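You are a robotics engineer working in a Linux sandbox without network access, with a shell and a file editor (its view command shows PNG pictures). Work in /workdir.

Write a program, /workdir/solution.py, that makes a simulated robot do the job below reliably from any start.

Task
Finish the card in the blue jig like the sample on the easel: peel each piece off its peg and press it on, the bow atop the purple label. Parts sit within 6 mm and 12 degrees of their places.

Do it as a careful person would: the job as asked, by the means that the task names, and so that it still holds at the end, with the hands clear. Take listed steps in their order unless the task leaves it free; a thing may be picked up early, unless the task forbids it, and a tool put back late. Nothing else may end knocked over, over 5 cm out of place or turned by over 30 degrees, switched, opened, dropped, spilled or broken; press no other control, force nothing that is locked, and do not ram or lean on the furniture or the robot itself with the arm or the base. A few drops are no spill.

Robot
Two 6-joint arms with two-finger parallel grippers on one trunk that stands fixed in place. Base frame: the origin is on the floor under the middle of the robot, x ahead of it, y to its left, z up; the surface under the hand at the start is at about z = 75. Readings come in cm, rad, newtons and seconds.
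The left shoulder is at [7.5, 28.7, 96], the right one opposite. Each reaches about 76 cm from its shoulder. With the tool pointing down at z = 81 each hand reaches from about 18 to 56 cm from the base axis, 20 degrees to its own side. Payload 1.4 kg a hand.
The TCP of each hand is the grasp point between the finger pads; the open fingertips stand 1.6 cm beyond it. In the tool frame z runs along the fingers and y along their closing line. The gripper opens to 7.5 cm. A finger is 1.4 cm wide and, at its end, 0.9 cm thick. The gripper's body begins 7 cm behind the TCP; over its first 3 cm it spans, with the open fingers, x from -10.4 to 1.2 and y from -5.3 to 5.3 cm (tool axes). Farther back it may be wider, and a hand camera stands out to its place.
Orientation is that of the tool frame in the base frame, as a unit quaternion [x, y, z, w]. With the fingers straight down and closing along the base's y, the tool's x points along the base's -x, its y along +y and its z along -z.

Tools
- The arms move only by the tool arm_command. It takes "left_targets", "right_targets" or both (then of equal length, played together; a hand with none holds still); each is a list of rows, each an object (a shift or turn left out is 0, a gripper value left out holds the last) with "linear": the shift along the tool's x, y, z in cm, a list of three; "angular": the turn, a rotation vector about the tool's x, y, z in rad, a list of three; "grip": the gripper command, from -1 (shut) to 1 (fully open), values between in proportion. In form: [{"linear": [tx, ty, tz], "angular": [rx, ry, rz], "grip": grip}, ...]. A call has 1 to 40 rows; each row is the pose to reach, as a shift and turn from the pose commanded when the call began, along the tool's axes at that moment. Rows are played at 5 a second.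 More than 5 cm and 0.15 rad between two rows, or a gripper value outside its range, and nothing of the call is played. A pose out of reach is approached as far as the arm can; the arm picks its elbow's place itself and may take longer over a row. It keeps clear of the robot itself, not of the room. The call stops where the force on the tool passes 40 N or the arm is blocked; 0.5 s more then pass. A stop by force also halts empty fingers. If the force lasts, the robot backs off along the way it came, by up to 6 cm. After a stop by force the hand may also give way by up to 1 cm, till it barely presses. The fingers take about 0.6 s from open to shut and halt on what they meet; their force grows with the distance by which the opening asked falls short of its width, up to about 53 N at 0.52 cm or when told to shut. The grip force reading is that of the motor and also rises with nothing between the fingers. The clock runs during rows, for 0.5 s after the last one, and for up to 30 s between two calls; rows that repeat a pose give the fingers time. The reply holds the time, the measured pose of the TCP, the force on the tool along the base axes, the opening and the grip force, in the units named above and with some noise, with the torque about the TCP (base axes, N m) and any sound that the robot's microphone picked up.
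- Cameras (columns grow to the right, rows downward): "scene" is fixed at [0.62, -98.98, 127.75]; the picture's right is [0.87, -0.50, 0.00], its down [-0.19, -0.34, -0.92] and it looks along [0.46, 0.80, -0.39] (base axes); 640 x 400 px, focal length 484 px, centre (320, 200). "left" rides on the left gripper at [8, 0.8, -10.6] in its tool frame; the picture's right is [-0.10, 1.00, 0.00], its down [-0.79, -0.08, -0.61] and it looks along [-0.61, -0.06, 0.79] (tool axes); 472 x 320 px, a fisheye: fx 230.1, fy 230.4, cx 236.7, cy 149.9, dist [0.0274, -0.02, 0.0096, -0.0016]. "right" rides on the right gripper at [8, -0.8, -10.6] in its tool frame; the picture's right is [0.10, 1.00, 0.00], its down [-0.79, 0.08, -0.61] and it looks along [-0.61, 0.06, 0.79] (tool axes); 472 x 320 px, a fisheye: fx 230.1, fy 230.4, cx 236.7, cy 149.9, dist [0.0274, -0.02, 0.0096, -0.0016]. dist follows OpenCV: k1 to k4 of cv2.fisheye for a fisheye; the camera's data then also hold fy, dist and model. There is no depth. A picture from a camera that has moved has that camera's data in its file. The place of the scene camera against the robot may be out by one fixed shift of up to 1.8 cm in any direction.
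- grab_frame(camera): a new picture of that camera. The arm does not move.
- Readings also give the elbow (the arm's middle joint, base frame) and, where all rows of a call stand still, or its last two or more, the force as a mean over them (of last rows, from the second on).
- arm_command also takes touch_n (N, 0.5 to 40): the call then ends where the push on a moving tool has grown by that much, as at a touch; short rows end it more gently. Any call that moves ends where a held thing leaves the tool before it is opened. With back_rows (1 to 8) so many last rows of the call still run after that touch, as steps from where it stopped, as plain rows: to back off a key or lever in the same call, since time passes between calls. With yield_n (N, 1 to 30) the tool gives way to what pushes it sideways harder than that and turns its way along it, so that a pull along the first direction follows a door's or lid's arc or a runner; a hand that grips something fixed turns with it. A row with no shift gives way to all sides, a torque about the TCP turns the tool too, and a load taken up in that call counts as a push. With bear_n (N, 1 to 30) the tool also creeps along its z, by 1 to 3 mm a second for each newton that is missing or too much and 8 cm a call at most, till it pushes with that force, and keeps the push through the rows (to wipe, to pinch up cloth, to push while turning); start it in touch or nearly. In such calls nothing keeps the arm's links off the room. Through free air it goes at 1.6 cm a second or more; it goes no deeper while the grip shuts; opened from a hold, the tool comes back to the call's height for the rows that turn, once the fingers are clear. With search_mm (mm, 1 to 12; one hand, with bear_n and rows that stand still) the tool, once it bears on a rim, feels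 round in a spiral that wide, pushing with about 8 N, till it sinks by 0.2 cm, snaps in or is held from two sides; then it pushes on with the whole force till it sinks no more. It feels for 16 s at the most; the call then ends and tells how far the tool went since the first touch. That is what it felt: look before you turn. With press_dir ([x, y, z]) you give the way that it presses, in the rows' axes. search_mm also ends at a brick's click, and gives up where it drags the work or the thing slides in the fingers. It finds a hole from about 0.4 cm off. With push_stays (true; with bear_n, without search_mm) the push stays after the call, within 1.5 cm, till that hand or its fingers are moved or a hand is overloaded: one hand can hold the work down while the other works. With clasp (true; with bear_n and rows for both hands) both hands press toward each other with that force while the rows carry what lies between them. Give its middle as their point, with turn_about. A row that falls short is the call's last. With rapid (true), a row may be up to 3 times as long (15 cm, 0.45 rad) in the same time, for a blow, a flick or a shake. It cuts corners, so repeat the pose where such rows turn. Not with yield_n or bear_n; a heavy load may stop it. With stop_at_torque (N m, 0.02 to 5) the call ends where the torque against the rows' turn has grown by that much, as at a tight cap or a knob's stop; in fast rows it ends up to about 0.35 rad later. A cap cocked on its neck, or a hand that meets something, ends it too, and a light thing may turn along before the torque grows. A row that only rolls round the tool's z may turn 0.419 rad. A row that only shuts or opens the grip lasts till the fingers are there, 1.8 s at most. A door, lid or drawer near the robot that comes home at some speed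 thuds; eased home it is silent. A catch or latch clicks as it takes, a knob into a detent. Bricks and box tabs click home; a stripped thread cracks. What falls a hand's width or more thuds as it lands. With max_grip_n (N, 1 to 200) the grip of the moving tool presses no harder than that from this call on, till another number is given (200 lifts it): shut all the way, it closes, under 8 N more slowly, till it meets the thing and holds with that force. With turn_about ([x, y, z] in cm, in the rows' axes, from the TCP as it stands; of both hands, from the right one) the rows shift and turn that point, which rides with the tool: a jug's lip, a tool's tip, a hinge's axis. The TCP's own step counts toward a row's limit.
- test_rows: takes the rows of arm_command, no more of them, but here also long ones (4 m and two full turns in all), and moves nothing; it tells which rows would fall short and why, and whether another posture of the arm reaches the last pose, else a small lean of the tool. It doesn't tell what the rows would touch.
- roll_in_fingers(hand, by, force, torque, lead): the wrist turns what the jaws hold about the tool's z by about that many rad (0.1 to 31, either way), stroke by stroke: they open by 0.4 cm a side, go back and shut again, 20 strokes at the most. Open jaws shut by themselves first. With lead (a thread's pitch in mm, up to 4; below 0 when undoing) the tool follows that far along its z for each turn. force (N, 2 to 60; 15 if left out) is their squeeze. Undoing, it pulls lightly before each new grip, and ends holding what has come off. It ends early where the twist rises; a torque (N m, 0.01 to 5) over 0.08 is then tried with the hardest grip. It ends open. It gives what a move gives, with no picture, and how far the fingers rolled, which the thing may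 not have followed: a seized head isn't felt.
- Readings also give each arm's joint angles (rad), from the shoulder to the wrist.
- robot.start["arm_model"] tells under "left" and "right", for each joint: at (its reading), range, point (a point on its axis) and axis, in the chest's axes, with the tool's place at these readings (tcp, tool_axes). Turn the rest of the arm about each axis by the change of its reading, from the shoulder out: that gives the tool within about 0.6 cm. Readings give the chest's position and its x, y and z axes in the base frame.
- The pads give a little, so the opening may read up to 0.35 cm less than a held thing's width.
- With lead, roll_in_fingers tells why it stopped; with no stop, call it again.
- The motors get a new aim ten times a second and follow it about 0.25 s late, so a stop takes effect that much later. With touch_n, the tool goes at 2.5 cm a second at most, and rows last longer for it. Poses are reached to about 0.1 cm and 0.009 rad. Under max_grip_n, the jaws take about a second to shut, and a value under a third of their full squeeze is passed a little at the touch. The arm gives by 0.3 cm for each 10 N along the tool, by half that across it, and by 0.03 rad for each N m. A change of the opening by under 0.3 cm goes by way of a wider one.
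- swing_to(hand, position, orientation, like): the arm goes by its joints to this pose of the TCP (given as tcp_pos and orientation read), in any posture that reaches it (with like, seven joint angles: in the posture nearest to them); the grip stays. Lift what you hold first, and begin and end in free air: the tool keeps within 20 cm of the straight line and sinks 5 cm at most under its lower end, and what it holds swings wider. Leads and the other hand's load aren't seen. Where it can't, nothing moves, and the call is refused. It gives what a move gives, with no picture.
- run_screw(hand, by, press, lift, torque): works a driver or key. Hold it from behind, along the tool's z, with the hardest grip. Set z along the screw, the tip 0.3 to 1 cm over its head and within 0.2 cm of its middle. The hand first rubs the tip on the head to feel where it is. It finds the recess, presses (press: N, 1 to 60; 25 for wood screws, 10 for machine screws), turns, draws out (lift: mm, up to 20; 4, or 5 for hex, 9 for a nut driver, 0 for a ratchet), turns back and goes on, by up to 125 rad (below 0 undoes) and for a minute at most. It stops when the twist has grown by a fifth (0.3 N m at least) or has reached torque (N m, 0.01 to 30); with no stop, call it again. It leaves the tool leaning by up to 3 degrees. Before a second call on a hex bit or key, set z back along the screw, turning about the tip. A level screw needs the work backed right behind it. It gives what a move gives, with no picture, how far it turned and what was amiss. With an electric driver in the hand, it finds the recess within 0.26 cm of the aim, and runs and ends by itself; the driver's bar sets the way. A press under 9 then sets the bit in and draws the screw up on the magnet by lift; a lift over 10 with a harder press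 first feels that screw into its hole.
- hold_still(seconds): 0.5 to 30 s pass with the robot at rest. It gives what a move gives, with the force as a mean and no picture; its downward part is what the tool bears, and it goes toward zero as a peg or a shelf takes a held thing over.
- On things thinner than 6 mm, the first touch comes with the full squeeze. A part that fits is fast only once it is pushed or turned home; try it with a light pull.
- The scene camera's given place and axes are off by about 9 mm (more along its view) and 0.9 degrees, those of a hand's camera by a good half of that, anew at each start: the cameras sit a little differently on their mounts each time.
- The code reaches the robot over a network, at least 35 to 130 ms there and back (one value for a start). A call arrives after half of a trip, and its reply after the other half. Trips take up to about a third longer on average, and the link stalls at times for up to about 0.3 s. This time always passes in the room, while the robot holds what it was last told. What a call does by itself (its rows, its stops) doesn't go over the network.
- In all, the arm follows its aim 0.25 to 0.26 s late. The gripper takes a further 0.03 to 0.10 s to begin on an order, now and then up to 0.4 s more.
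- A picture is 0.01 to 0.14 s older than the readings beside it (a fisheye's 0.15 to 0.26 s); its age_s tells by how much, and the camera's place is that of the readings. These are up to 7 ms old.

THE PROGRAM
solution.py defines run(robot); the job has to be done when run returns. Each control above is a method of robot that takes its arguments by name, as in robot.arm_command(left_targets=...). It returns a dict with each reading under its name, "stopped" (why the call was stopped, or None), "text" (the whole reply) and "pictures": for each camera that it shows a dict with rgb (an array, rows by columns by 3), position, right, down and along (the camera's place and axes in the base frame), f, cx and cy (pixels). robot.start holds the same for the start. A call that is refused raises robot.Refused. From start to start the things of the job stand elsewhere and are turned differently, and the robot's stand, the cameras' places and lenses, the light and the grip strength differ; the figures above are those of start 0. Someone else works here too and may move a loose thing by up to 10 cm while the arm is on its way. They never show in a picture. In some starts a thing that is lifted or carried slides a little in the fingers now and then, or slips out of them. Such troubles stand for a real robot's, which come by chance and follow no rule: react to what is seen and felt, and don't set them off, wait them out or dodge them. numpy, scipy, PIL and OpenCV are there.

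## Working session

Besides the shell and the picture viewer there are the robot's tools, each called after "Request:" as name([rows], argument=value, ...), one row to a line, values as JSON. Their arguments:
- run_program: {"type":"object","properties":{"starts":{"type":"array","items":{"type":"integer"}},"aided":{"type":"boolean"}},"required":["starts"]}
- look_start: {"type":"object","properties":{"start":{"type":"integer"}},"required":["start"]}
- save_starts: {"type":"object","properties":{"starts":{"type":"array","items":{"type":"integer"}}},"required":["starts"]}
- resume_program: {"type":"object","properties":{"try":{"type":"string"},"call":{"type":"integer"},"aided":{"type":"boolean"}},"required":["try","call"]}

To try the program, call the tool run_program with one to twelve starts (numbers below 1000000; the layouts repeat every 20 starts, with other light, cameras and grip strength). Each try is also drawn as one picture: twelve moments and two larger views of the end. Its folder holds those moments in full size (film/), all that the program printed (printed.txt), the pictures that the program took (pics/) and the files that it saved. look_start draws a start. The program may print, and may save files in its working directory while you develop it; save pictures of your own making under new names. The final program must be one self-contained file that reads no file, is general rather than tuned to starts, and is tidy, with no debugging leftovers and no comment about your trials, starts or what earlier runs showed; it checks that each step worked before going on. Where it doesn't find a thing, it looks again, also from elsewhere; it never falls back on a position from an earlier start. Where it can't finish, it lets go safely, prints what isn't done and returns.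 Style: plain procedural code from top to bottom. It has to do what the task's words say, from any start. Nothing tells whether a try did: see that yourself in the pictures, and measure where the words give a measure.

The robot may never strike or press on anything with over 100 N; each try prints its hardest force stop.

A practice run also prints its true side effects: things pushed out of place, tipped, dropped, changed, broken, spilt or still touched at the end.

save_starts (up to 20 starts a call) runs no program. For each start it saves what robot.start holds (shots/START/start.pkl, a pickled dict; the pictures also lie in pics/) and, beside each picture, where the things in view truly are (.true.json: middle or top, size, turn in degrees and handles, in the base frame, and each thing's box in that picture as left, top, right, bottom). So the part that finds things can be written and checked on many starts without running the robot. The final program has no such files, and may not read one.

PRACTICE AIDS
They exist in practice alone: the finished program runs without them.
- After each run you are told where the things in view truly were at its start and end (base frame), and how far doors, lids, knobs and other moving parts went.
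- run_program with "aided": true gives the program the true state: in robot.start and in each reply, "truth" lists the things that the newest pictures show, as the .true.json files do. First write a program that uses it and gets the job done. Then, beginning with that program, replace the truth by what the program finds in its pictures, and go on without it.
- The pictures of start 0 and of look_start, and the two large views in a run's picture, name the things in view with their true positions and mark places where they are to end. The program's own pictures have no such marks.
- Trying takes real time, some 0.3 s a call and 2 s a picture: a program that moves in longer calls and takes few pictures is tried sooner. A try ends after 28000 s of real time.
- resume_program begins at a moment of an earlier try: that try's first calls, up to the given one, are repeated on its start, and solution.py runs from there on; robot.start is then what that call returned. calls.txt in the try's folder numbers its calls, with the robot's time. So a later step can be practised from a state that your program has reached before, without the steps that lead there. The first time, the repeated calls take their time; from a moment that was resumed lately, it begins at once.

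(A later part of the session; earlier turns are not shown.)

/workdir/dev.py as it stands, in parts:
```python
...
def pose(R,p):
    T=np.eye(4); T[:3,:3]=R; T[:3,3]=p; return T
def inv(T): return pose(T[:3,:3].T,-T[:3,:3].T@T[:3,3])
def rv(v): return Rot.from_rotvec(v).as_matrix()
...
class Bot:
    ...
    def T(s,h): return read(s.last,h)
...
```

Request:
run_program(starts=[0,18], aided=true)

```text
start 0: the program ran to its end; ended at 74 s after 60 calls; force stops 0; side effects: none; picture: runs/004_start0/film.png
truly, at the start (base frame, cm): moon sticker middle [34.2, -12.7, 75.8], turned -134.0 degrees; round label sticker middle [37.0, 6.2, 75.2], turned -177.0 degrees; pumpkin sticker middle [23.4, -18.6, 75.2], turned -50.0 degrees; bat sticker middle [25.8, -5.7, 75.8], turned 173.0 degrees; banner sticker middle [28.9, 10.4, 76.0], turned -11.0 degrees; ribbon bow middle [40.5, -3.1, 75.4], turned 134.0 degrees; bare black card middle [26.5, 16.0, 75.7], turned -90.0 degrees; glue stick cap middle [45.0, 14.5, 82.8], turned 90.0 degrees; punch lever middle [52.8, -3.5, 80.4], turned to -0.0 degrees (shut 0.0, open 17.0); circle punch middle [53.0, -3.5, 77.3], turned 90.0 degrees; glue stick middle [45.0, 14.5, 79.0], turned 90.0 degrees; sample easel middle [39.2, 34.0, 82.5], turned -76.0 degrees; tablet middle [56.5, -32.4, 75.8], turned 90.0 degrees; purple card strip middle [57.0, 5.5, 75.0], turned 93.0 degrees; burnisher middle [63.0, -17.1, 75.2], turned 90.0 degrees; button dish middle [65.5, -6.0, 76.2], turned 90.0 degrees
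truly, at the end (base frame, cm): moon sticker middle [34.2, -12.7, 75.8], turned -134.0 degrees; round label sticker middle [37.0, 6.2, 75.2], turned -177.0 degrees; pumpkin sticker middle [23.4, -18.6, 75.2], turned -50.0 degrees; bat sticker middle [25.8, -5.7, 75.8], turned 173.0 degrees; banner sticker middle [28.9, 10.4, 76.0], turned -11.0 degrees; ribbon bow middle [40.5, -3.1, 75.4], turned 134.0 degrees; sample easel middle [39.2, 34.0, 82.5], turned -76.0 degrees; punch lever middle [52.8, -3.5, 80.4], turned to -0.0 degrees (shut 0.0, open 17.0); circle punch middle [53.0, -3.5, 77.3], turned 90.0 degrees; bare black card middle [26.5, 16.0, 75.7], turned -90.0 degrees; glue stick cap middle [45.0, 14.5, 82.8], turned 90.0 degrees; glue stick middle [45.0, 14.5, 79.0], turned 90.0 degrees; purple card strip middle [57.0, 5.5, 75.0], turned 93.0 degrees; burnisher middle [63.0, -17.1, 75.2], turned 90.0 degrees; tablet middle [56.5, -32.4, 75.8], turned 90.0 degrees; button dish middle [65.5, -6.0, 76.2], turned 90.0 degrees
truly, parts that move: punch lever turns from 0 (shut) to 17 (open) degrees: -0 at the start, -0 to -0 on the way, -0 at the end; tablet power key slides from 0 (shut) to 2 (open) mm: -0 at the start, -0 to -0 on the way, -0 at the end
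.3 0.  0.6] [0.562, 0.188, 0.0, 2.075, 0.876, 1.566, 0.555]
left 0 -2 6 0 0 [-0.16 -0.1  -0.1 ] [0.3 0.1 0. ] [0.567, 0.312, 0.0, 2.187, 0.642, 1.566, 0.567]
left 3 -2 5 -45 0 [0.13 0.04 0.02] [-0.2  0.2 -0.3] [0.621, 0.438, 0.0, 2.058, 0.648, 1.573, -0.157]
left 0 -3 5 45 0 [ 0.08 -0.01  0.29] [-0.3 -0.1  0.3] [0.536, 0.281, 0.0, 2.295, 0.571, 1.576, 1.314]
left -3 -3 5 0 0 [ 0.02  0.17 -0.12] [-0.1 -0.1 -0.7] [0.658, 0.276, 0.0, 2.286, 0.578, 1.574, 0.67]
left 2 -3 8 -90 0 [-0.1   0.05  0.  ] [-0.1 -0.1  0.2] [0.763, 0.314, 0.0, 2.089, 0.735, 1.569, -0.813]
left 0 -10 8 -120 0 [-0.1  -0.08 -0.12] [0.  0.  0.4] [0.99, 0.38, 0.0, 1.988, 0.771, 1.569, -1.108]
left 0 -10 6 -30 20 [ 0.16 -0.04  0.1 ] [0.2 0.1 0.2] [0.881, 0.255, 0.0, 2.271, 0.29, 1.689, 0.335]
left 4 -20 6 -45 15 [-0.27  0.25 -0.21] [-0.3 -0.3 -0.7] [0.939, 0.635, 0.0, 1.655, 0.588, 1.616, 0.161]
left 8 -14 6 -45 0 [-0.04  0.03  0.  ] [0. 0. 0.] [0.778, 0.801, 0.0, 1.393, 0.948, 1.573, -0.007]
left 0 -1 12 0 -20 [0.02 0.05 0.16] [-0.4  0.   0.5] [0.463, 0.466, 0.0, 1.822, 1.171, 1.422, 0.429]
left 0 -1 7 0 -20 [ 0.04 -0.08 -0.13] [ 0.   0.3 -0.1] [0.457, 0.562, 0.0, 1.894, 1.005, 1.415, 0.436]
left 0 0 20 0 0 [0.02 0.21 0.21] [0.3 0.  0.2] [0.506, 0.058, 0.0, 1.894, 1.19, 1.566, 0.504]
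right 0 -24 20 0 0 [ 0.23  0.13 -0.08] [-0.5 -0.3 -0.6] [0.731, 0.227, 0.0, 1.686, 1.222, 1.571, 0.721]
right 3 -15 20 30 0 [-0.18 -0.06 -0.03] [-0.1 -0.   0.3] [0.88, 0.642, 0.0, 1.093, 1.403, 1.569, 0.363]
right 0 -6 18 45 15 [ 0.29 -0.02  0.02] [-0.1  0.5 -0.2] [1.098, 0.644, 0.0, 1.161, 1.098, 1.646, 0.3]
right 0 -15 12 0 0 [-0.17  0.    0.26] [ 0.2 -0.2 -0.3] [0.895, 0.553, 0.0, 1.567, 1.023, 1.58, 0.892]
right 4 -20 6 60 0 [-0.02  0.35 -0.19] [0.  0.2 0.3] [0.845, 0.644, 0.0, 1.658, 0.841, 1.571, -0.197]
right 4 -24 6 120 0 [0.18 0.08 0.07] [ 0.3 -0.   0.4] [0.853, 0.454, 0.0, 1.986, 0.698, 1.571, -1.236]
right 8 -24 6 0 0 [-0.06  0.09  0.12] [-0.1  0.2 -0.5] [0.588, 0.639, 0.0, 1.679, 0.826, 1.567, 0.579]
right -3 -28 6 20 0 [ 0.13 -0.03 -0.03] [0.  0.  0.5] [0.731, 0.298, 0.0, 2.21, 0.635, 1.569, 0.391]
right 0 -12 6 -40 0 [0.02 0.04 0.01] [-0.1  0.3 -0.7] [0.916, 0.62, 0.0, 1.705, 0.812, 1.567, 1.604]
right 0 -4 6 45 15 [-0.18  0.   -0.08] [ 0.2 -0.1  0.5] [1.117, 0.819, 0.0, 1.342, 0.735, 1.662, 0.33]
right 6 -10 6 30 20 [ 0.12 -0.03  0.14] [ 0.2  0.4 -0.4] [0.951, 0.679, 0.0, 1.604, 0.548, 1.714, 0.4]
right 0 -24 20 0 0 [0.06 0.04 0.08] [-0.2 -0.3 -0.3] [0.724, 0.23, 0.0, 1.688, 1.218, 1.573, 0.721]

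start 18: the program ran to its end; ended at 78 s after 60 calls; force stops 0; side effects: none; picture: runs/004_start18/film.png
truly, at the start (base frame, cm): moon sticker middle [48.4, -14.2, 75.2], turned 10.0 degrees; round label sticker middle [28.2, -17.4, 75.6], turned -51.0 degrees; pumpkin sticker middle [30.6, 10.3, 76.0], turned 29.0 degrees; bat sticker middle [46.9, 4.8, 75.2], turned -85.0 degrees; banner sticker middle [37.3, -19.4, 75.2], turned 0.0 degrees; ribbon bow middle [26.0, -7.9, 75.4], turned 135.0 degrees; bare black card middle [36.5, 16.0, 75.7], turned -90.0 degrees; sample easel middle [38.8, 32.8, 82.5], turned -91.0 degrees; glue stick cap middle [55.0, 14.5, 82.8], turned 90.0 degrees; glue stick middle [55.0, 14.5, 79.0], turned 90.0 degrees; punch lever middle [62.8, -3.5, 80.4], turned to -0.0 degrees (shut 0.0, open 17.0); circle punch middle [63.0, -3.5, 77.3], turned 90.0 degrees; purple card strip middle [67.0, 5.5, 75.0], turned 93.0 degrees
truly, at the end (base frame, cm): moon sticker middle [48.4, -14.2, 75.2], turned 10.0 degrees; round label sticker middle [28.2, -17.4, 75.6], turned -51.0 degrees; pumpkin sticker middle [30.6, 10.3, 76.0], turned 29.0 degrees; bat sticker middle [46.9, 4.8, 75.2], turned -85.0 degrees; banner sticker middle [37.3, -19.4, 75.2], turned 0.0 degrees; ribbon bow middle [26.0, -7.9, 75.4], turned 135.0 degrees; sample easel middle [38.8, 32.8, 82.5], turned -91.0 degrees; punch lever middle [62.8, -3.5, 80.4], turned to -0.0 degrees (shut 0.0, open 17.0); circle punch middle [63.0, -3.5, 77.3], turned 90.0 degrees; bare black card middle [36.5, 16.0, 75.7], turned -90.0 degrees; glue stick cap middle [55.0, 14.5, 82.8], turned 90.0 degrees; glue stick middle [55.0, 14.5, 79.0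], turned 90.0 degrees; purple card strip middle [67.0, 5.5, 75.0], turned 93.0 degrees; burnisher middle [73.0, -17.0, 75.2], turned 90.0 degrees; tablet middle [66.5, -32.4, 75.8], turned 90.0 degrees; button dish middle [75.5, -6.0, 76.2], turned 90.0 degrees
truly, parts that move: punch lever turns from 0 (shut) to 17 (open) degrees: -0 at the start, -0 to -0 on the way, -0 at the end; tablet power key slides from 0 (shut) to 2 (open) mm: -0 at the start, -0 to -0 on the way, -0 at the end
   0.1] [0.429, 0.489, 0.0, 1.662, 0.991, 1.573, 0.426]
left 0 -2 6 0 0 [-0.14  0.09 -0.11] [0.1 0.1 0. ] [0.424, 0.593, 0.0, 1.749, 0.799, 1.566, 0.424]
left 3 -2 5 -45 0 [-0.13 -0.11  0.06] [ 0.2 -0.1 -0.2] [0.482, 0.707, 0.0, 1.6, 0.833, 1.567, -0.3]
left 0 -3 5 45 0 [0.02 0.16 0.18] [-0.1  0.1  0.6] [0.393, 0.548, 0.0, 1.881, 0.712, 1.573, 1.169]
left -3 -3 5 0 0 [-0.13 -0.04 -0.07] [ 0.2 -0.1 -0.3] [0.49, 0.541, 0.0, 1.885, 0.714, 1.571, 0.499]
left 2 -3 8 -90 0 [-0.19 -0.05  0.01] [-0.3  0.2 -0.3] [0.59, 0.569, 0.0, 1.702, 0.869, 1.576, -0.976]
left 0 -10 8 -120 0 [ 0.05 -0.09 -0.05] [-0.2  0.1 -0.2] [0.778, 0.593, 0.0, 1.662, 0.885, 1.574, -1.314]
left 0 -10 6 -30 20 [ 0.15 -0.14  0.05] [0.5 0.6 0.7] [0.672, 0.482, 0.0, 1.937, 0.387, 1.611, 0.126]
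left 4 -20 6 -45 15 [-0.14  0.21 -0.16] [-0.4 -0.2 -0.6] [0.775, 0.881, 0.0, 1.22, 0.775, 1.574, 0.0]
left 8 -14 6 -45 0 [ 0.37 -0.05  0.05] [ 0.2  1.3 -0.2] [0.642, 1.229, 0.0, 0.585, 1.349, 1.571, -0.141]
left 0 -1 12 0 -20 [-0.57 -0.01  0.39] [ 0.4 -1.2  0.8] [0.354, 0.799, 0.0, 1.272, 1.375, 1.452, 0.325]
left 0 -1 7 0 -20 [ 0.26 -0.16 -0.14] [0.  0.3 0. ] [0.358, 0.866, 0.0, 1.344, 1.265, 1.449, 0.337]
left 0 0 20 0 0 [-0.02  0.06  0.34] [0.1 0.1 0.1] [0.379, 0.41, 0.0, 1.459, 1.274, 1.567, 0.377]
right 0 -24 20 0 0 [0.04 0.17 0.  ] [-0.3  0.1 -0.1] [0.565, 0.56, 0.0, 1.225, 1.354, 1.564, 0.564]
right 3 -15 20 30 0 [ 2.41 -2.31  0.36] [-0.5 -1.1 11.7] [0.67, 0.841, 0.0, 0.761, 1.517, 1.567, 0.351]
right 0 -6 18 45 15 [ 0.4   0.25 -0.15] [ 0.1  0.7 -0. ] [0.925, 0.984, 0.0, 0.55, 1.36, 1.604, 0.134]
right 0 -15 12 0 0 [-0.05 -0.22  0.17] [ 0.3  0.1 -0.5] [0.724, 0.834, 0.0, 1.087, 1.223, 1.574, 0.716]
right 4 -20 6 60 0 [ 0.02  0.02 -0.22] [0.1 0.1 0.5] [0.682, 0.916, 0.0, 1.169, 1.054, 1.571, -0.358]
right 4 -24 6 120 0 [0.02 0.1  0.27] [-0.1 -0.1 -0.3] [0.672, 0.689, 0.0, 1.597, 0.853, 1.569, -1.426]
right 8 -24 6 0 0 [-0.27 -0.02 -0.31] [-0.3 -0.3 -0.5] [0.473, 0.967, 0.0, 1.07, 1.098, 1.567, 0.464]
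right -3 -28 6 20 0 [0.12 0.22 0.03] [0.1 0.4 0.5] [0.557, 0.557, 0.0, 1.819, 0.775, 1.569, 0.216]
right 0 -12 6 -40 0 [ 0.16  0.11 -0.25] [-0.3  0.2 -0.4] [0.744, 0.866, 0.0, 1.265, 1.007, 1.567, 1.436]
right 0 -4 6 45 15 [ 0.1  -0.15  0.18] [0.3 0.3 0.2] [0.942, 1.059, 0.0, 0.901, 0.929, 1.616, 0.155]
right 6 -10 6 30 20 [ 0.26 -0.01 -0.07] [-0.  -0.1 -0.2] [0.789, 0.913, 0.0, 1.18, 0.709, 1.66, 0.248]
right 0 -24 20 0 0 [-0.24  0.2   0.03] [0.  0.1 0.1] [0.562, 0.574, 0.0, 1.204, 1.365, 1.571, 0.564]
```

```bash
cd /workdir; cat >> dev.py <<'E'

def campose(p): return pose(np.array([p['right'],p['down'],p['along']]).T,p['position'])
def project(p,X):
    r=np.hypot(X[...,0],X[...,1])+1e-9
    if 'dist' not in p: return np.stack([p['cx']+p['f']*X[...,0]/X[...,2],p['cy']+p['f']*X[...,1]/X[...,2]],-1)
    t=np.arctan2(r,X[...,2]); k=p['dist']; t2=t*t
    d=t*(1+t2*(k[0]+t2*(k[1]+t2*(k[2]+t2*k[3]))))/r
    return np.stack([p['cx']+p['f']*d*X[...,0],p['cy']+p['fy']*d*X[...,1]],-1)
def rays(p,uv):
    uv=np.asarray(uv,float); x=(uv[...,0]-p['cx'])/p['f']; y=(uv[...,1]-p['cy'])/p['fy']; d=np.hypot(x,y)+1e-9; t=d.copy(); k=p['dist']
    for _ in range(6):
        t2=t*t; t=d/(1+t2*(k[0]+t2*(k[1]+t2*(k[2]+t2*k[3]))))
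    return np.stack([np.sin(t)*x/d,np.sin(t)*y/d,np.cos(t)],-1)
def apply(T,X): return X@T[:3,:3].T+T[:3,3]
def rect(p,C,P,w,h,res=20):
    "top view of the plane z=0 of frame P, x to the right, y up"
    u,v=np.meshgrid((np.arange(int(w*res))+.5)/res-w/2,h/2-(np.arange(int(h*res))+.5)/res)
    uv=project(p,apply(inv(C)@P,np.stack([u,v,0*u],-1))).astype(np.float32)
    return cv2.remap(p['rgb'],uv[...,0],uv[...,1],cv2.INTER_CUBIC)
def wr(f,im): cv2.imwrite(f,np.ascontiguousarray(im[...,::-1]) if im.ndim==3 else im)
def grid(ims,c):
    H=max(i.shape[0] for i in ims); W=max(i.shape[1] for i in ims)
    ims=[cv2.copyMakeBorder(i,0,H-i.shape[0],0,W-i.shape[1],0) for i in ims]
    while len(ims)%c: ims.append(ims[0]*0)
    return np.vstack([np.hstack(ims[i:i+c]) for i in range(0,len(ims),c)])
E
python3 - <<'E'
from dev import *
s,L=pickle.load(open('runs/004_start0/log.pkl','rb'))
P=pose(rv([0,0,-np.pi/2]),[26.5,16-10,75.6])
ims=[]
for i in [0,1,2,4,9,10,17,18,19]:
    p=L[i]; im=rect(p,campose(p),P,50,32,10); cv2.putText(im,str(i),(5,20),0,.7,(255,0,0),2); ims.append(im)
    cv2.rectangle(im,(int((25-10-5.4)*10),int((16-7)*10)),(int((25-10+5.4)*10),int((16+7)*10)),(0,255,0),1)
wr('v/a.png',grid(ims,3))
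print(inv(L[0]['T'])@campose(L[0])); print(inv(L[20]['T'])@campose(L[20]))
E
```

```text
[[-9.71928264e-02 -7.86374437e-01 -6.10004294e-01  7.94710871e+00]
 [ 9.95309624e-01 -7.66442932e-02 -5.97008094e-02  8.77091309e-01]
 [ 8.32024504e-05 -6.12981270e-01  7.90105103e-01 -1.05942000e+01]
 [ 0.00000000e+00  0.00000000e+00  0.00000000e+00  1.00000000e+00]]
[[ 9.69489874e-02 -7.86048680e-01 -6.10491819e-01  7.78155041e+00]
 [ 9.95217988e-01  7.81341768e-02  5.75838570e-02 -6.85772252e-01]
 [ 2.42066605e-03 -6.13188571e-01  7.89916216e-01 -1.06584516e+01]
 [ 0.00000000e+00  0.00000000e+00  0.00000000e+00  1.00000000e+00]]
```

View /workdir/v/a.png

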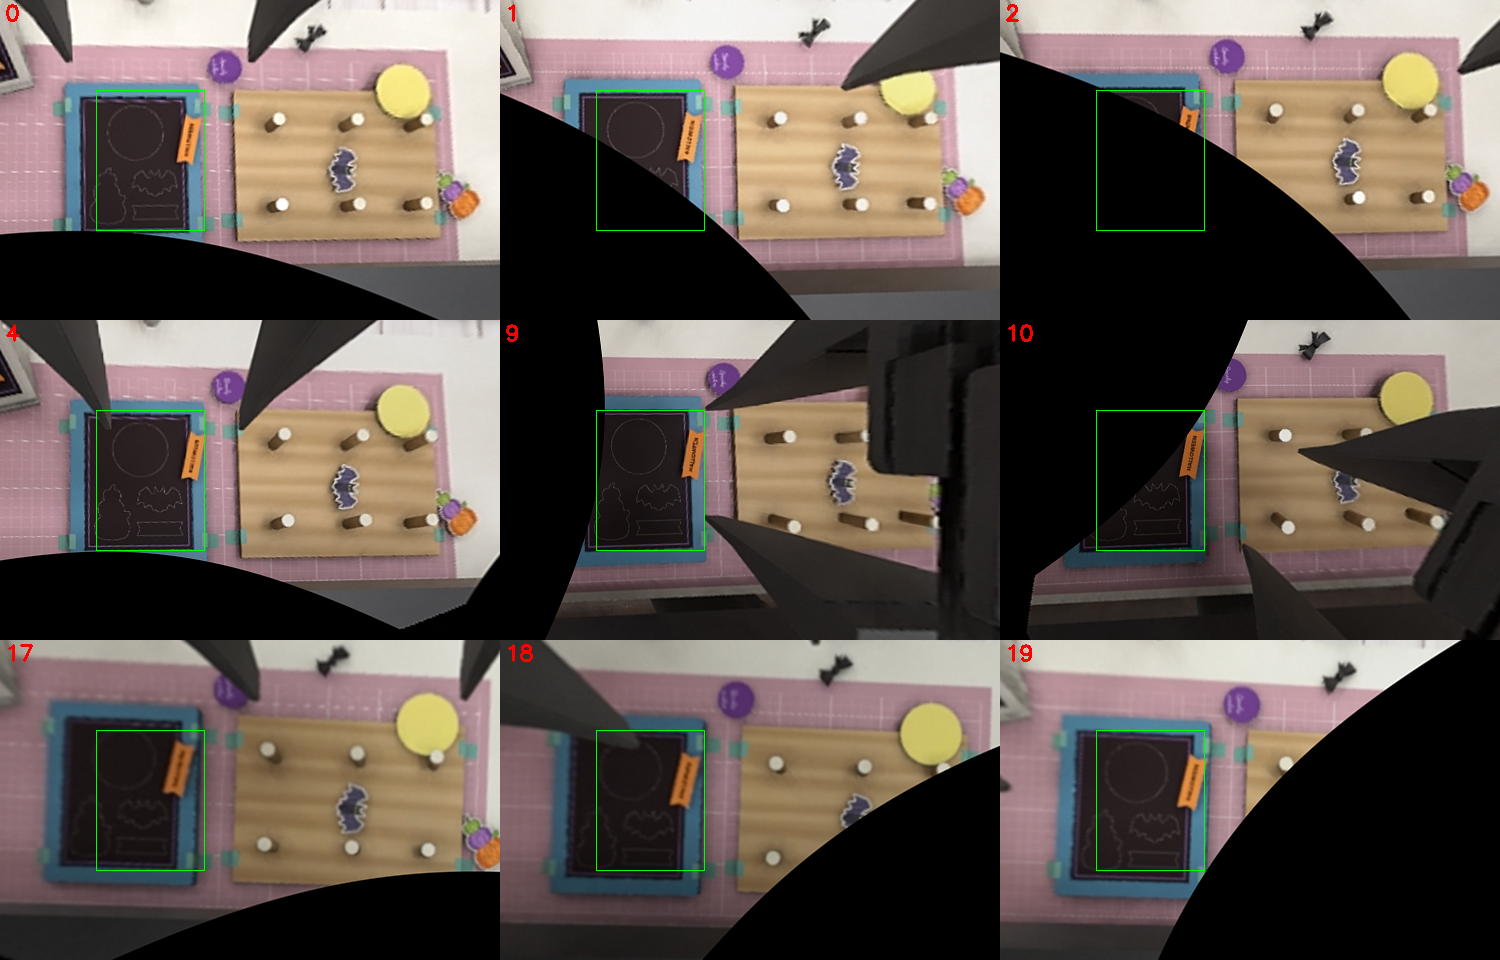

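```bash
cd /workdir; cat > loc.py <<'E'
from dev import *
from scipy.optimize import least_squares
# frame: origin under card centre on the table, x = base x, y = base y, z up from the table
COL=dict(card=(55,40,45),jig=(70,135,175),mat=(200,150,170),wood=(195,160,110),white=(230,228,222))
RECTS=[['card','jig',-7,7,-5.4,5.4,.8,.8],['jig','mat',-8.3,8.3,-6.7,6.7,.8,0],['wood','mat',-7.6,7.6,-29.8,-9.5,.6,0],['mat','white',-11,11.5,-31,28,0,0]]
def samples(rects,step=.6):
    S=[]
    for k,(a,b,x0,x1,y0,y1,zt,zb) in enumerate(rects):
        for j,(p,q,n) in enumerate([((x0,y0),(x0,y1),(-1,0)),((x1,y0),(x1,y1),(1,0)),((x0,y0),(x1,y0),(0,-1)),((x0,y1),(x1,y1),(0,1))]):
            m=int(np.hypot(q[0]-p[0],q[1]-p[1])/step)
            for t in (np.arange(m)+.5)/m: S.append([p[0]+t*(q[0]-p[0]),p[1]+t*(q[1]-p[1]),zt,zb,*n,k,j])
    return np.array(S)
def at(im,uv): return cv2.remap(im,uv[...,0].astype(np.float32),uv[...,1].astype(np.float32),cv2.INTER_LINEAR)
def feat(c):
    l=np.log(np.asarray(c,np.float32)+15); return np.stack([l[...,0]-l[...,1],l[...,2]-l[...,1],l.mean(-1)*.3],-1)
def freemask(p):
    m=np.ones(p['rgb'].shape[:2],np.uint8); Ct=inv(inv(p['T'])@campose(p)); g=p['gap']/2
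    for s in (-1,1):
        P=np.array([[x,s*y,z] for x,y,z in [(.9,g-.5,2.2),(-.9,g-.5,2.2),(.9,g+.9,2.2),(1.5,g+3,-5),(1.5,g-.5,-6),(-4,g-.5,-5),(1.5,g+2,-1)]])
        cv2.fillConvexPoly(m,cv2.convexHull(project(p,apply(Ct,P)).astype(np.int32)),0)
    m[205:]=0
    v,u=np.mgrid[:m.shape[0],:m.shape[1]]; m[np.hypot(u-p['cx'],v-p['cy'])>240]=0
    m[:2]=0; m[:,:2]=0; m[:,-2:]=0
    return m
def measure(p,C,rects,R,F,free):
    S=samples(rects); X=S[:,:3].copy(); n=np.c_[S[:,4:6],np.zeros(len(S))]
    facing=((C[:3,3]-X)*n).sum(1)>0; X[facing,2]=S[facing,3]
    Ci=inv(C); uv=project(p,apply(Ci,X)); tn=project(p,apply(Ci,X+.05*np.cross(n,[0,0,1])))-uv
    nn=np.c_[tn[:,1],-tn[:,0]]; nn/=np.linalg.norm(nn,axis=1)[:,None]
    nn*=np.sign(((project(p,apply(Ci,X+.05*n))-uv)*nn).sum(1))[:,None]
    s=np.arange(-R-3,R+3.1,.5); P=uv[:,None]+s[None,:,None]*nn[:,None]
    f=at(F,P); ok=at(free.astype(np.float32),P)>.99
    fi=feat([COL[r[0]] for r in rects])[S[:,6].astype(int)]; fo=feat([COL[r[1]] for r in rects])[S[:,6].astype(int)]
    d=fo-fi; 
    jump=f[:,12:]-f[:,:-12]
    cs=(jump*d[:,None]).sum(-1)/(np.linalg.norm(jump,axis=-1)*np.linalg.norm(d,axis=-1)[:,None]+1e-6)
    lin=at(p['rgb'].astype(np.float32),P)
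    g=(f*d[:,None]).sum(-1)/(d*d).sum(-1)[:,None]
    gr=g[:,8:-4]-g[:,4:-8]
    near=np.exp(-((f[:,:-12]-fi[:,None])**2).sum(-1)/(2*.3**2))
    sc=gr*(cs>.75)*ok[:,12:]*ok[:,:-12]*near
    sc=sc*np.exp(-s[6:-6]**2/(2*R*R))
    k=sc.argmax(1); i=np.arange(len(S)); good=(sc[i,k]>.1)&(k>0)&(k<sc.shape[1]-1)
    k=np.clip(k,1,sc.shape[1]-2)
    dl=lin[i,k+12]-lin[i,k]; w=((lin[i[:,None],k[:,None]+np.arange(13)]-lin[i,k][:,None])*dl[:,None]).sum(-1)/((dl*dl).sum(-1)[:,None]+1e-6)
    off=s[k]+.5*(12.5-np.clip(w,0,1).sum(1))
    return X[good],(uv+off[:,None]*nn)[good],nn[good],S[good]
def step(C,x): return pose(rv(x[:3])@C[:3,:3],C[:3,3]+x[3:6])
def locate(p,C0,rects=RECTS,C=None,Rs=(30,20,12,7,4,3)):
    F=feat(cv2.GaussianBlur(p['rgb'].astype(np.float32),(0,0),.7)); free=freemask(p)
    x=np.zeros(6) if C is None else np.r_[Rot.from_matrix(C[:3,:3]@C0[:3,:3].T).as_rotvec(),C[:3,3]-C0[:3,3]]
    for R in Rs:
        X,uv,nn,S=M=measure(p,step(C0,x),rects,R,F,free)
        def res(x):
            e=((project(p,apply(inv(step(C0,x)),X))-uv)*nn).sum(1); c=R/5
            return np.r_[np.sign(e)*np.sqrt(np.log1p((e/c)**2)),x[:3]/.05,x[3:]/1.]
        x=least_squares(res,x,max_nfev=8).x
    e=((project(p,apply(inv(step(C0,x)),X))-uv)*nn).sum(1)
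    return step(C0,x),M,e
def draw(p,C,rects=RECTS,M=None,s=2):
    im=cv2.resize(p['rgb'],None,fx=s,fy=s,interpolation=cv2.INTER_CUBIC)
    for u in project(p,apply(inv(C),samples(rects)[:,:3])): cv2.circle(im,tuple(((u+.5)*s-.5).round().astype(int).tolist()),1,(0,255,0),-1)
    if M is not None:
        for u in M[1]: cv2.circle(im,tuple(((u+.5)*s-.5).round().astype(int).tolist()),1,(255,0,0),-1)
    return im[:int(230*s)]
E
python3 - <<'E'
from loc import *
ALL=[]
for run,c in [('004_start0',[26.5,16,75]),('004_start18',[36.5,16,75])]:
    s,L=pickle.load(open(f'runs/{run}/log.pkl','rb')); W=pose(np.eye(3),c)
    for p in L:
        p['C0']=inv(W)@campose(p); p['C'],p['M'],e=locate(p,p['C0']); ALL.append(p)
rects=[list(r) for r in RECTS]
for it in range(4):
    # joint refinement of the rectangles' sides
    use=[p for p in ALL if len(p['M'][0])>80]
    def res(x):
        out=[]; d=np.r_[np.zeros(4),x[:12]].reshape(4,4)
        for i,p in enumerate(use):
            X,uv,nn,S=p['M']; X=X.copy(); dd=d[S[:,6].astype(int),S[:,7].astype(int)]; X[:,:2]+=np.abs(S[:,4:6])*dd[:,None]
            e=((project(p,apply(inv(step(p['C'],x[12+6*i:18+6*i])),X))-uv)*nn).sum(1); out.append(np.sign(e)*np.sqrt(np.log1p((e/(3/(it+1)))**2)))
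        return np.r_[np.concatenate(out),x*.1]
    from scipy.sparse import lil_matrix
    n=[len(p['M'][0]) for p in use]; N=12+6*len(use); J=lil_matrix((sum(n)+N,N)); o=0
    for i,k in enumerate(n): J[o:o+k,:12]=1; J[o:o+k,12+6*i:18+6*i]=1; o+=k
    for i in range(N): J[o+i,i]=1
    x=least_squares(res,np.zeros(N),jac_sparsity=J,x_scale='jac',max_nfev=15).x
    for k in range(3):
        for j in range(4): rects[k+1][2+j]=round(float(rects[k+1][2+j]+x[k*4+j]),2)
    print(rects[1:])
    for p in ALL: p['C'],p['M'],p['e']=locate(p,p['C0'],rects)
pickle.dump(ALL,open('all.pkl','wb'))
for i,p in enumerate(ALL):
    Tc=inv(p['T'])@campose(p); A=p['C']@inv(Tc); B=p['C0']@inv(Tc)
    print(i,p['hand'],len(p['e']),np.round(np.median(abs(p['e'])),2),np.round(A[:3,3]-B[:3,3],2),np.round(np.degrees(Rot.from_matrix(A[:3,:3]@B[:3,:3].T).as_rotvec()),1))
wr('v/a.png',grid([draw(ALL[i],ALL[i]['C'],rects,ALL[i]['M'],1.6) for i in (0,5,12,17,22,23)],2))
E
```

```text
[['jig', 'mat', -8.37, 8.36, -6.74, 6.83, 0.8, 0], ['wood', 'mat', -7.8, 7.75, -31.54, -10.2, 0.6, 0], ['mat', 'white', -11.3, 12.5, -33.25, 27.54, 0, 0]]
[['jig', 'mat', -8.39, 8.39, -6.77, 6.83, 0.8, 0], ['wood', 'mat', -7.84, 7.85, -32.12, -10.55, 0.6, 0], ['mat', 'white', -11.36, 12.84, -34.58, 27.28, 0, 0]]
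[['jig', 'mat', -8.39, 8.39, -6.77, 6.83, 0.8, 0], ['wood', 'mat', -7.85, 7.85, -32.19, -10.58, 0.6, 0], ['mat', 'white', -11.36, 12.87, -34.7, 27.23, 0, 0]]
[['jig', 'mat', -8.39, 8.39, -6.77, 6.83, 0.8, 0], ['wood', 'mat', -7.85, 7.85, -32.2, -10.59, 0.6, 0], ['mat', 'white', -11.37, 12.87, -34.71, 27.21, 0, 0]]
0 left 339 0.18 [-0.53 -0.59  0.41] [-2.7 -2.7 -1. ]
1 left 243 0.13 [-0.64 -0.59  0.4 ] [-2.9 -2.4 -0.9]
2 left 210 0.11 [-1.1  -1.03  0.47] [-2.3 -1.8 -0.9]
3 left 198 0.08 [-0.71 -0.79  0.17] [-2.6 -1.8 -0.7]
4 left 264 0.2 [-0.56 -0.53  0.43] [-2.8 -2.8 -0.9]
5 left 229 0.21 [-0.39 -0.44  0.56] [-2.8 -2.6 -0.8]
6 left 223 0.16 [-0.35 -0.46  0.55] [-2.4 -2.6 -0.6]
7 left 200 0.24 [-0.43 -0.61  0.77] [-3.1 -2.3 -1. ]
8 left 125 0.19 [-0.2  -0.47  0.52] [-2.8 -2.4 -0.8]
9 left 157 0.14 [-0.49 -0.87  0.44] [-2.3 -2.4 -0.6]
10 left 211 0.09 [-0.7  -0.96  0.36] [-2.6 -1.9 -0.8]
11 left 227 0.23 [-0.92 -0.55  0.82] [-2.6 -1.9 -1.7]
12 left 141 0.11 [-0.66 -0.48  0.64] [-2.2 -1.8 -0.9]
13 left 156 0.09 [-0.43 -0.57  0.32] [-2.4 -1.9 -0.6]
14 left 286 0.19 [ 0.05 -0.45 -0.09] [-3.  -3.  -0.5]
15 left 240 0.26 [-0.14 -0.39 -0.04] [-3.  -3.3 -0.5]
16 left 338 0.18 [-0.5  -0.51  0.44] [-2.7 -2.8 -0.8]
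17 right 304 0.2 [ 0.71 -0.76 -1.23] [-1.2 -0.1  2. ]
18 right 262 0.18 [ 0.96 -0.37 -1.27] [-1.5 -0.4  1.7]
19 right 246 0.13 [ 1.14  0.   -1.25] [-2.1 -0.6  1.7]
20 right 246 0.23 [ 0.79 -1.15 -1.27] [-1.6 -0.1  1.9]
21 right 132 0.09 [ 0.94  0.03 -1.19] [-1.5 -0.2  1.9]
22 right 99 0.12 [ 0.11  0.7  -1.23] [-1.5  0.5  2. ]
23 right 156 0.11 [ 0.65 -0.79 -1.17] [-1.   0.   2.2]
24 right 129 0.13 [ 0.9  -0.57 -1.15] [-1.3 -0.3  1.8]
25 right 200 0.24 [ 0.37 -1.5  -1.31] [-1.9 -0.2  2.1]
26 right 235 0.18 [ 1.38 -0.5  -1.3 ] [-2.1 -0.8  1.6]
27 right 168 0.19 [ 1.09 -0.67 -1.01] [-2.4  0.1  1.5]
28 right 299 0.19 [ 0.71 -0.94 -1.36] [-1.  -0.1  2. ]
29 left 329 0.18 [-0.11 -0.13 -0.52] [-2.7 -3.2  1.1]
30 left 289 0.12 [-0.27 -0.43 -0.63] [-3.  -3.   1.2]
31 left 223 0.08 [-0.65 -0.78 -0.2 ] [-2.9 -2.   1.1]
32 left 197 0.11 [-0.35 -0.78 -0.6 ] [-2.9 -2.1  1.4]
33 left 265 0.21 [-0.11 -0.32 -0.4 ] [-2.8 -3.4  0.9]
34 left 206 0.25 [-0.14 -0.25 -0.44] [-2.6 -3.4  1.1]
35 left 214 0.2 [ 0.13 -0.55 -0.38] [-2.5 -2.9  1.4]
36 left 202 0.13 [-0.23 -0.26 -0.12] [-3. -3.  1.]
37 left 204 0.39 [-0.02 -0.39 -0.43] [-2.6 -4.   1.5]
38 left 163 0.11 [ 0.01 -0.98 -0.34] [-2.5 -3.   1.4]
39 left 176 0.12 [-0.56 -1.44 -0.36] [-3.1 -2.5  1.3]
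40 left 261 0.29 [-0.1  -0.82  0.12] [-3.2 -2.5  0.4]
41 left 136 0.15 [-0.21 -0.65 -0.12] [-3.1 -1.8  1. ]
42 left 130 0.08 [ 1.12 -1.5   1.27] [-5.6 -6.1  1.2]
43 left 311 0.17 [-0.12 -0.14 -0.95] [-2.1 -3.6  1.5]
44 left 210 0.17 [-0.05 -0.05 -1.06] [-2.3 -3.7  1.7]
45 left 325 0.17 [ 0.01 -0.26 -0.54] [-2.8 -3.1  1.1]
46 right 344 0.18 [ 0.93  0.02 -1.39] [-2.2  0.3  0.5]
47 right 339 0.16 [ 0.91  0.35 -1.2 ] [-2.6 -0.3  0.2]
48 right 316 0.11 [ 0.66  0.55 -1.21] [-2.9 -0.5 -0.1]
49 right 277 0.19 [ 1.14 -0.18 -1.38] [-2.7  0.2  0.4]
50 right 127 0.09 [ 0.29  0.64 -1.05] [-2.6 -0.1  0.4]
51 right 110 0.1 [-0.61  0.27 -1.03] [-2.8  0.1  0.3]
52 right 168 0.11 [ 0.7  0.1 -1.2] [-2.2  0.3  0.6]
53 right 151 0.11 [ 0.87  0.32 -1.27] [-2.2 -0.8  0.1]
54 right 215 0.23 [ 1.15 -0.83 -1.31] [-3.1 -0.4  0.3]
55 right 229 0.15 [ 0.97  0.29 -1.3 ] [-2.9 -0.7 -0.4]
56 right 156 0.15 [ 0.72  0.23 -0.88] [-2.8 -0.1 -0.5]
57 right 346 0.18 [ 1.08 -0.03 -1.34] [-2.4  0.2  0.3]
```

View /workdir/v/a.png

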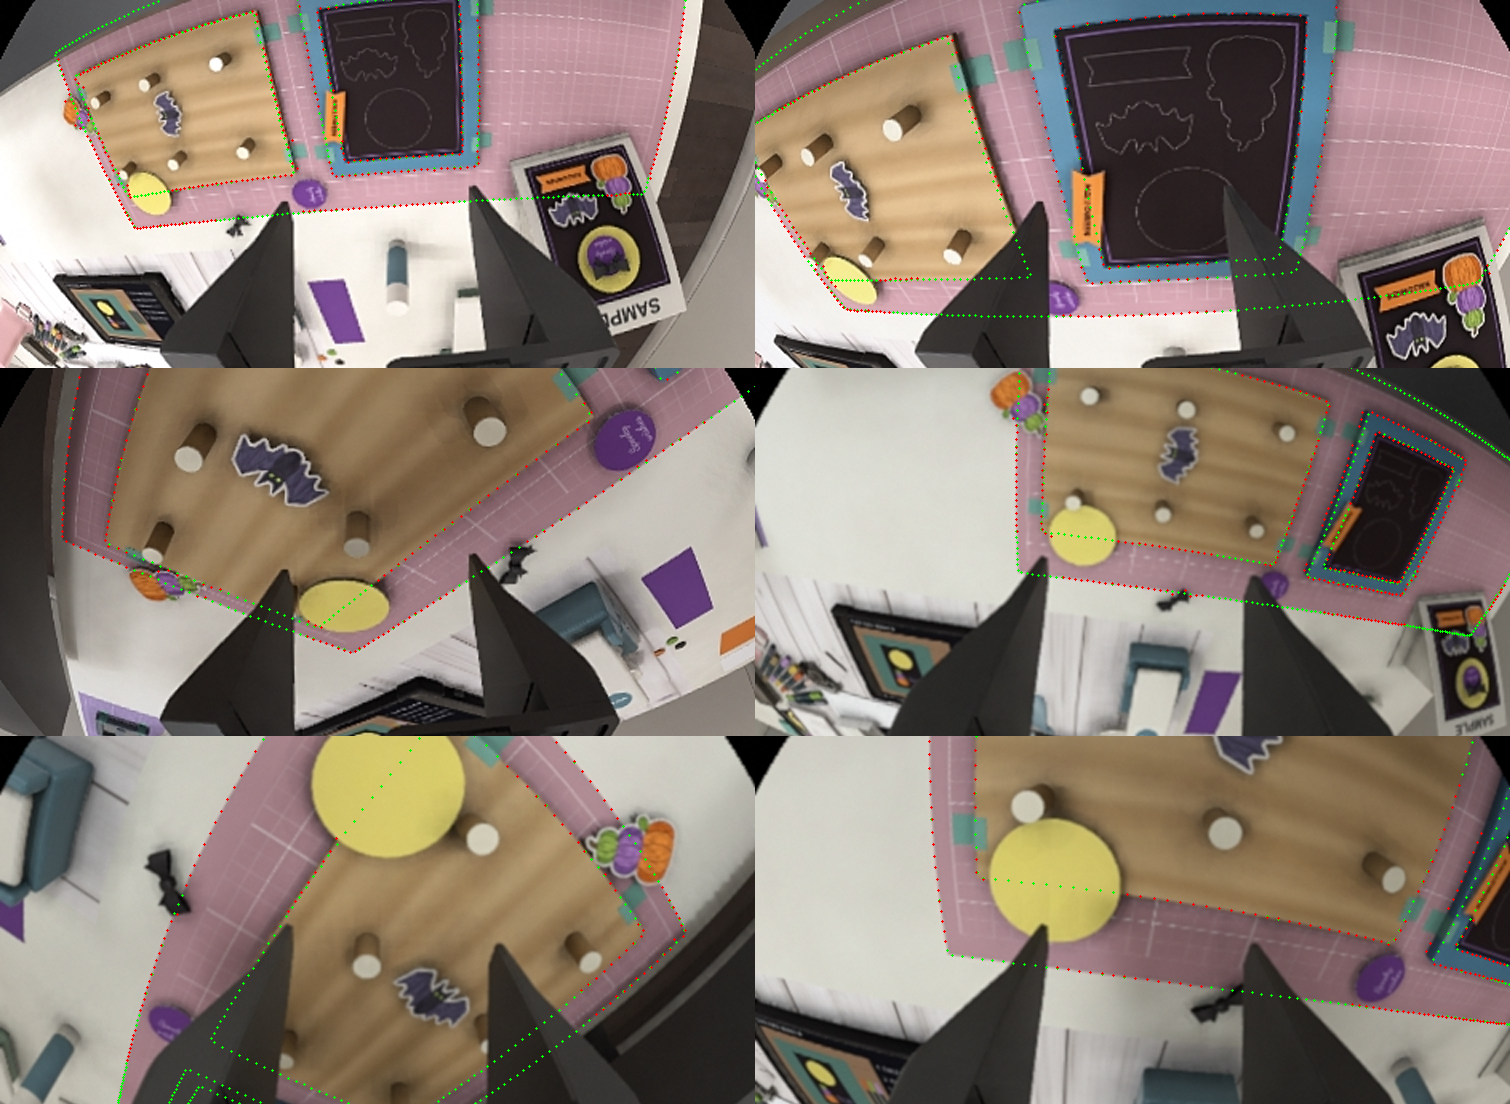

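```bash
cd /workdir; python3 - <<'E'
from loc import *
ALL=pickle.load(open('all.pkl','rb'))
names=['moon sticker','round label sticker','pumpkin sticker','bat sticker','banner sticker','ribbon bow']
rows=[]
for n in names:
    c=[]
    for i,p in enumerate(ALL):
        t=p['truth'][n]; card=np.array(p['truth']['bare black card']['centre']); card[2]=75
        if t['tilt'] or i==42: continue
        P=pose(rv([0,0,np.radians(t['yaw'])]),np.array(t['centre'])-card+[0,0,t['size'][2]/2])
        X=apply(inv(p['C'])@P,np.array([[0,0,0.],[2,2,0],[-2,2,0],[2,-2,0],[-2,-2,0]])); uv=project(p,X).astype(int)
        fm=freemask(p)
        if (uv<0).any() or (uv[:,0]>471).any() or (uv[:,1]>319).any() or not fm[uv[:,1],uv[:,0]].all(): continue
        d=p['C'][:3,3]-P[:3,3]
        c.append((np.linalg.norm(d)**2/d[2],i,P))
    c.sort(key=lambda a:a[0])
    for d,i,P in c[:7]:
        im=rect(ALL[i],ALL[i]['C'],P,7,7,30); w,h=np.array(ALL[i]['truth'][n]['size'][:2])*15
        cv2.rectangle(im,(int(105-w),int(105-h)),(int(105+w),int(105+h)),(0,255,0),1); cv2.putText(im,f'{i} {d:.0f}',(3,15),0,.5,(255,0,0),1); rows.append(im)
    while len(rows)%7: rows.append(rows[0]*0)
wr('v/a.png',grid(rows,7))
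E
```

```text
(no output)
```

View /workdir/v/a.png

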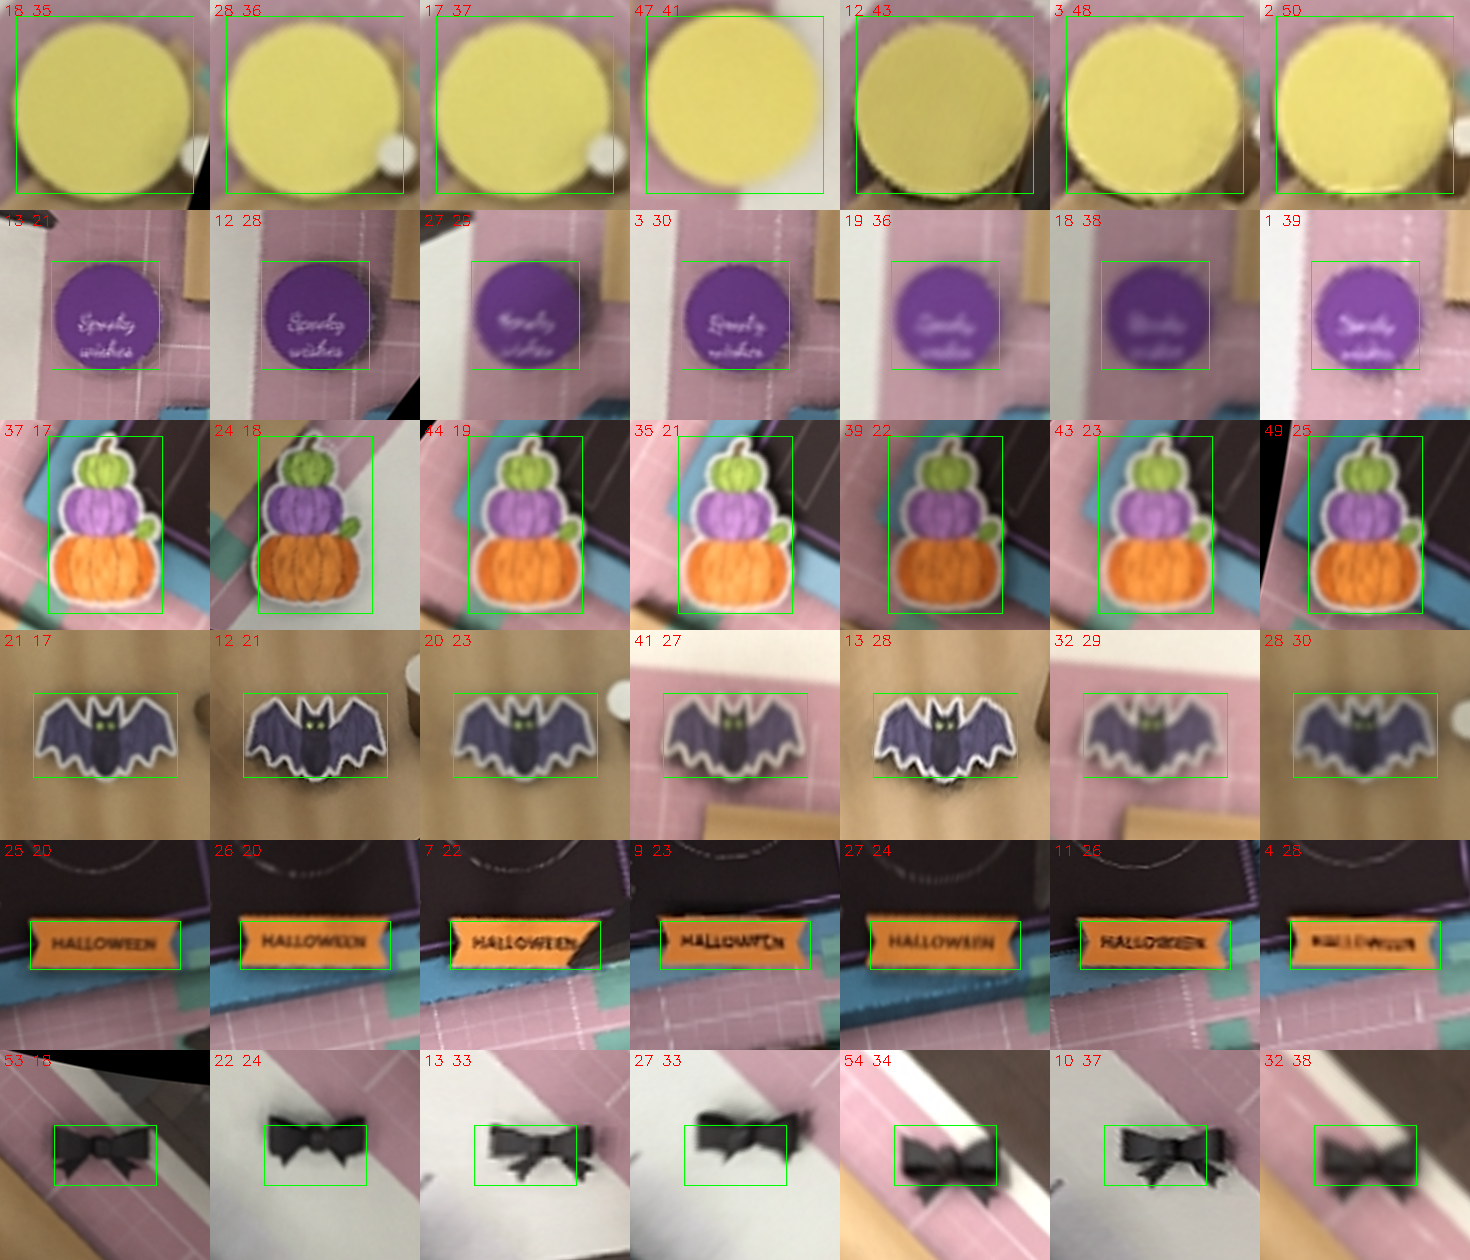

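```bash
cd /workdir; sed -i "s/^RECTS=.*/RECTS=[['card','jig',-7,7,-5.4,5.4,.8,.8],['jig','mat',-8.39,8.39,-6.78,6.8,.8,0],['wood','mat',-7.8,7.8,-32.0,-10.5,.6,0],['mat','white',-11.3,12.8,-34.5,27.2,0,0]]/" loc.py; python3 - <<'E'
from loc import *
ALL=pickle.load(open('all.pkl','rb'))
P=pose(rv([0,0,-np.pi/2]),[0,0,.8]); ims=[]
for i in [4,5,6,7,8,15,33,34,35,44]:
    p=ALL[i]; p['C'],_,_=locate(p,p['C0']); im=rect(p,p['C'],P,13,16,50).astype(float)
    q=dict(p); q['rgb']=freemask(p).astype(np.float32); m=rect(q,p['C'],P,13,16,50)>.99
    im*=60/np.median(im[300:500,250:400][m[300:500,250:400]]); im[~m]=np.nan; ims.append(im)
im=np.nan_to_num(np.nanmedian(ims,0)); im=np.clip((im-30)*2.2,0,255).astype(np.uint8)
wr('v/card.png',im)
for x in range(-6,7): cv2.line(im,(325+50*x,0),(325+50*x,800),(0,90,0) if x else (0,200,0),1)
for y in range(-7,8): cv2.line(im,(0,400+50*y),(650,400+50*y),(0,90,0) if y else (0,200,0),1)
wr('v/a.png',cv2.resize(im,None,fx=1.4,fy=1.4))
E
```

```text
(no output)
```

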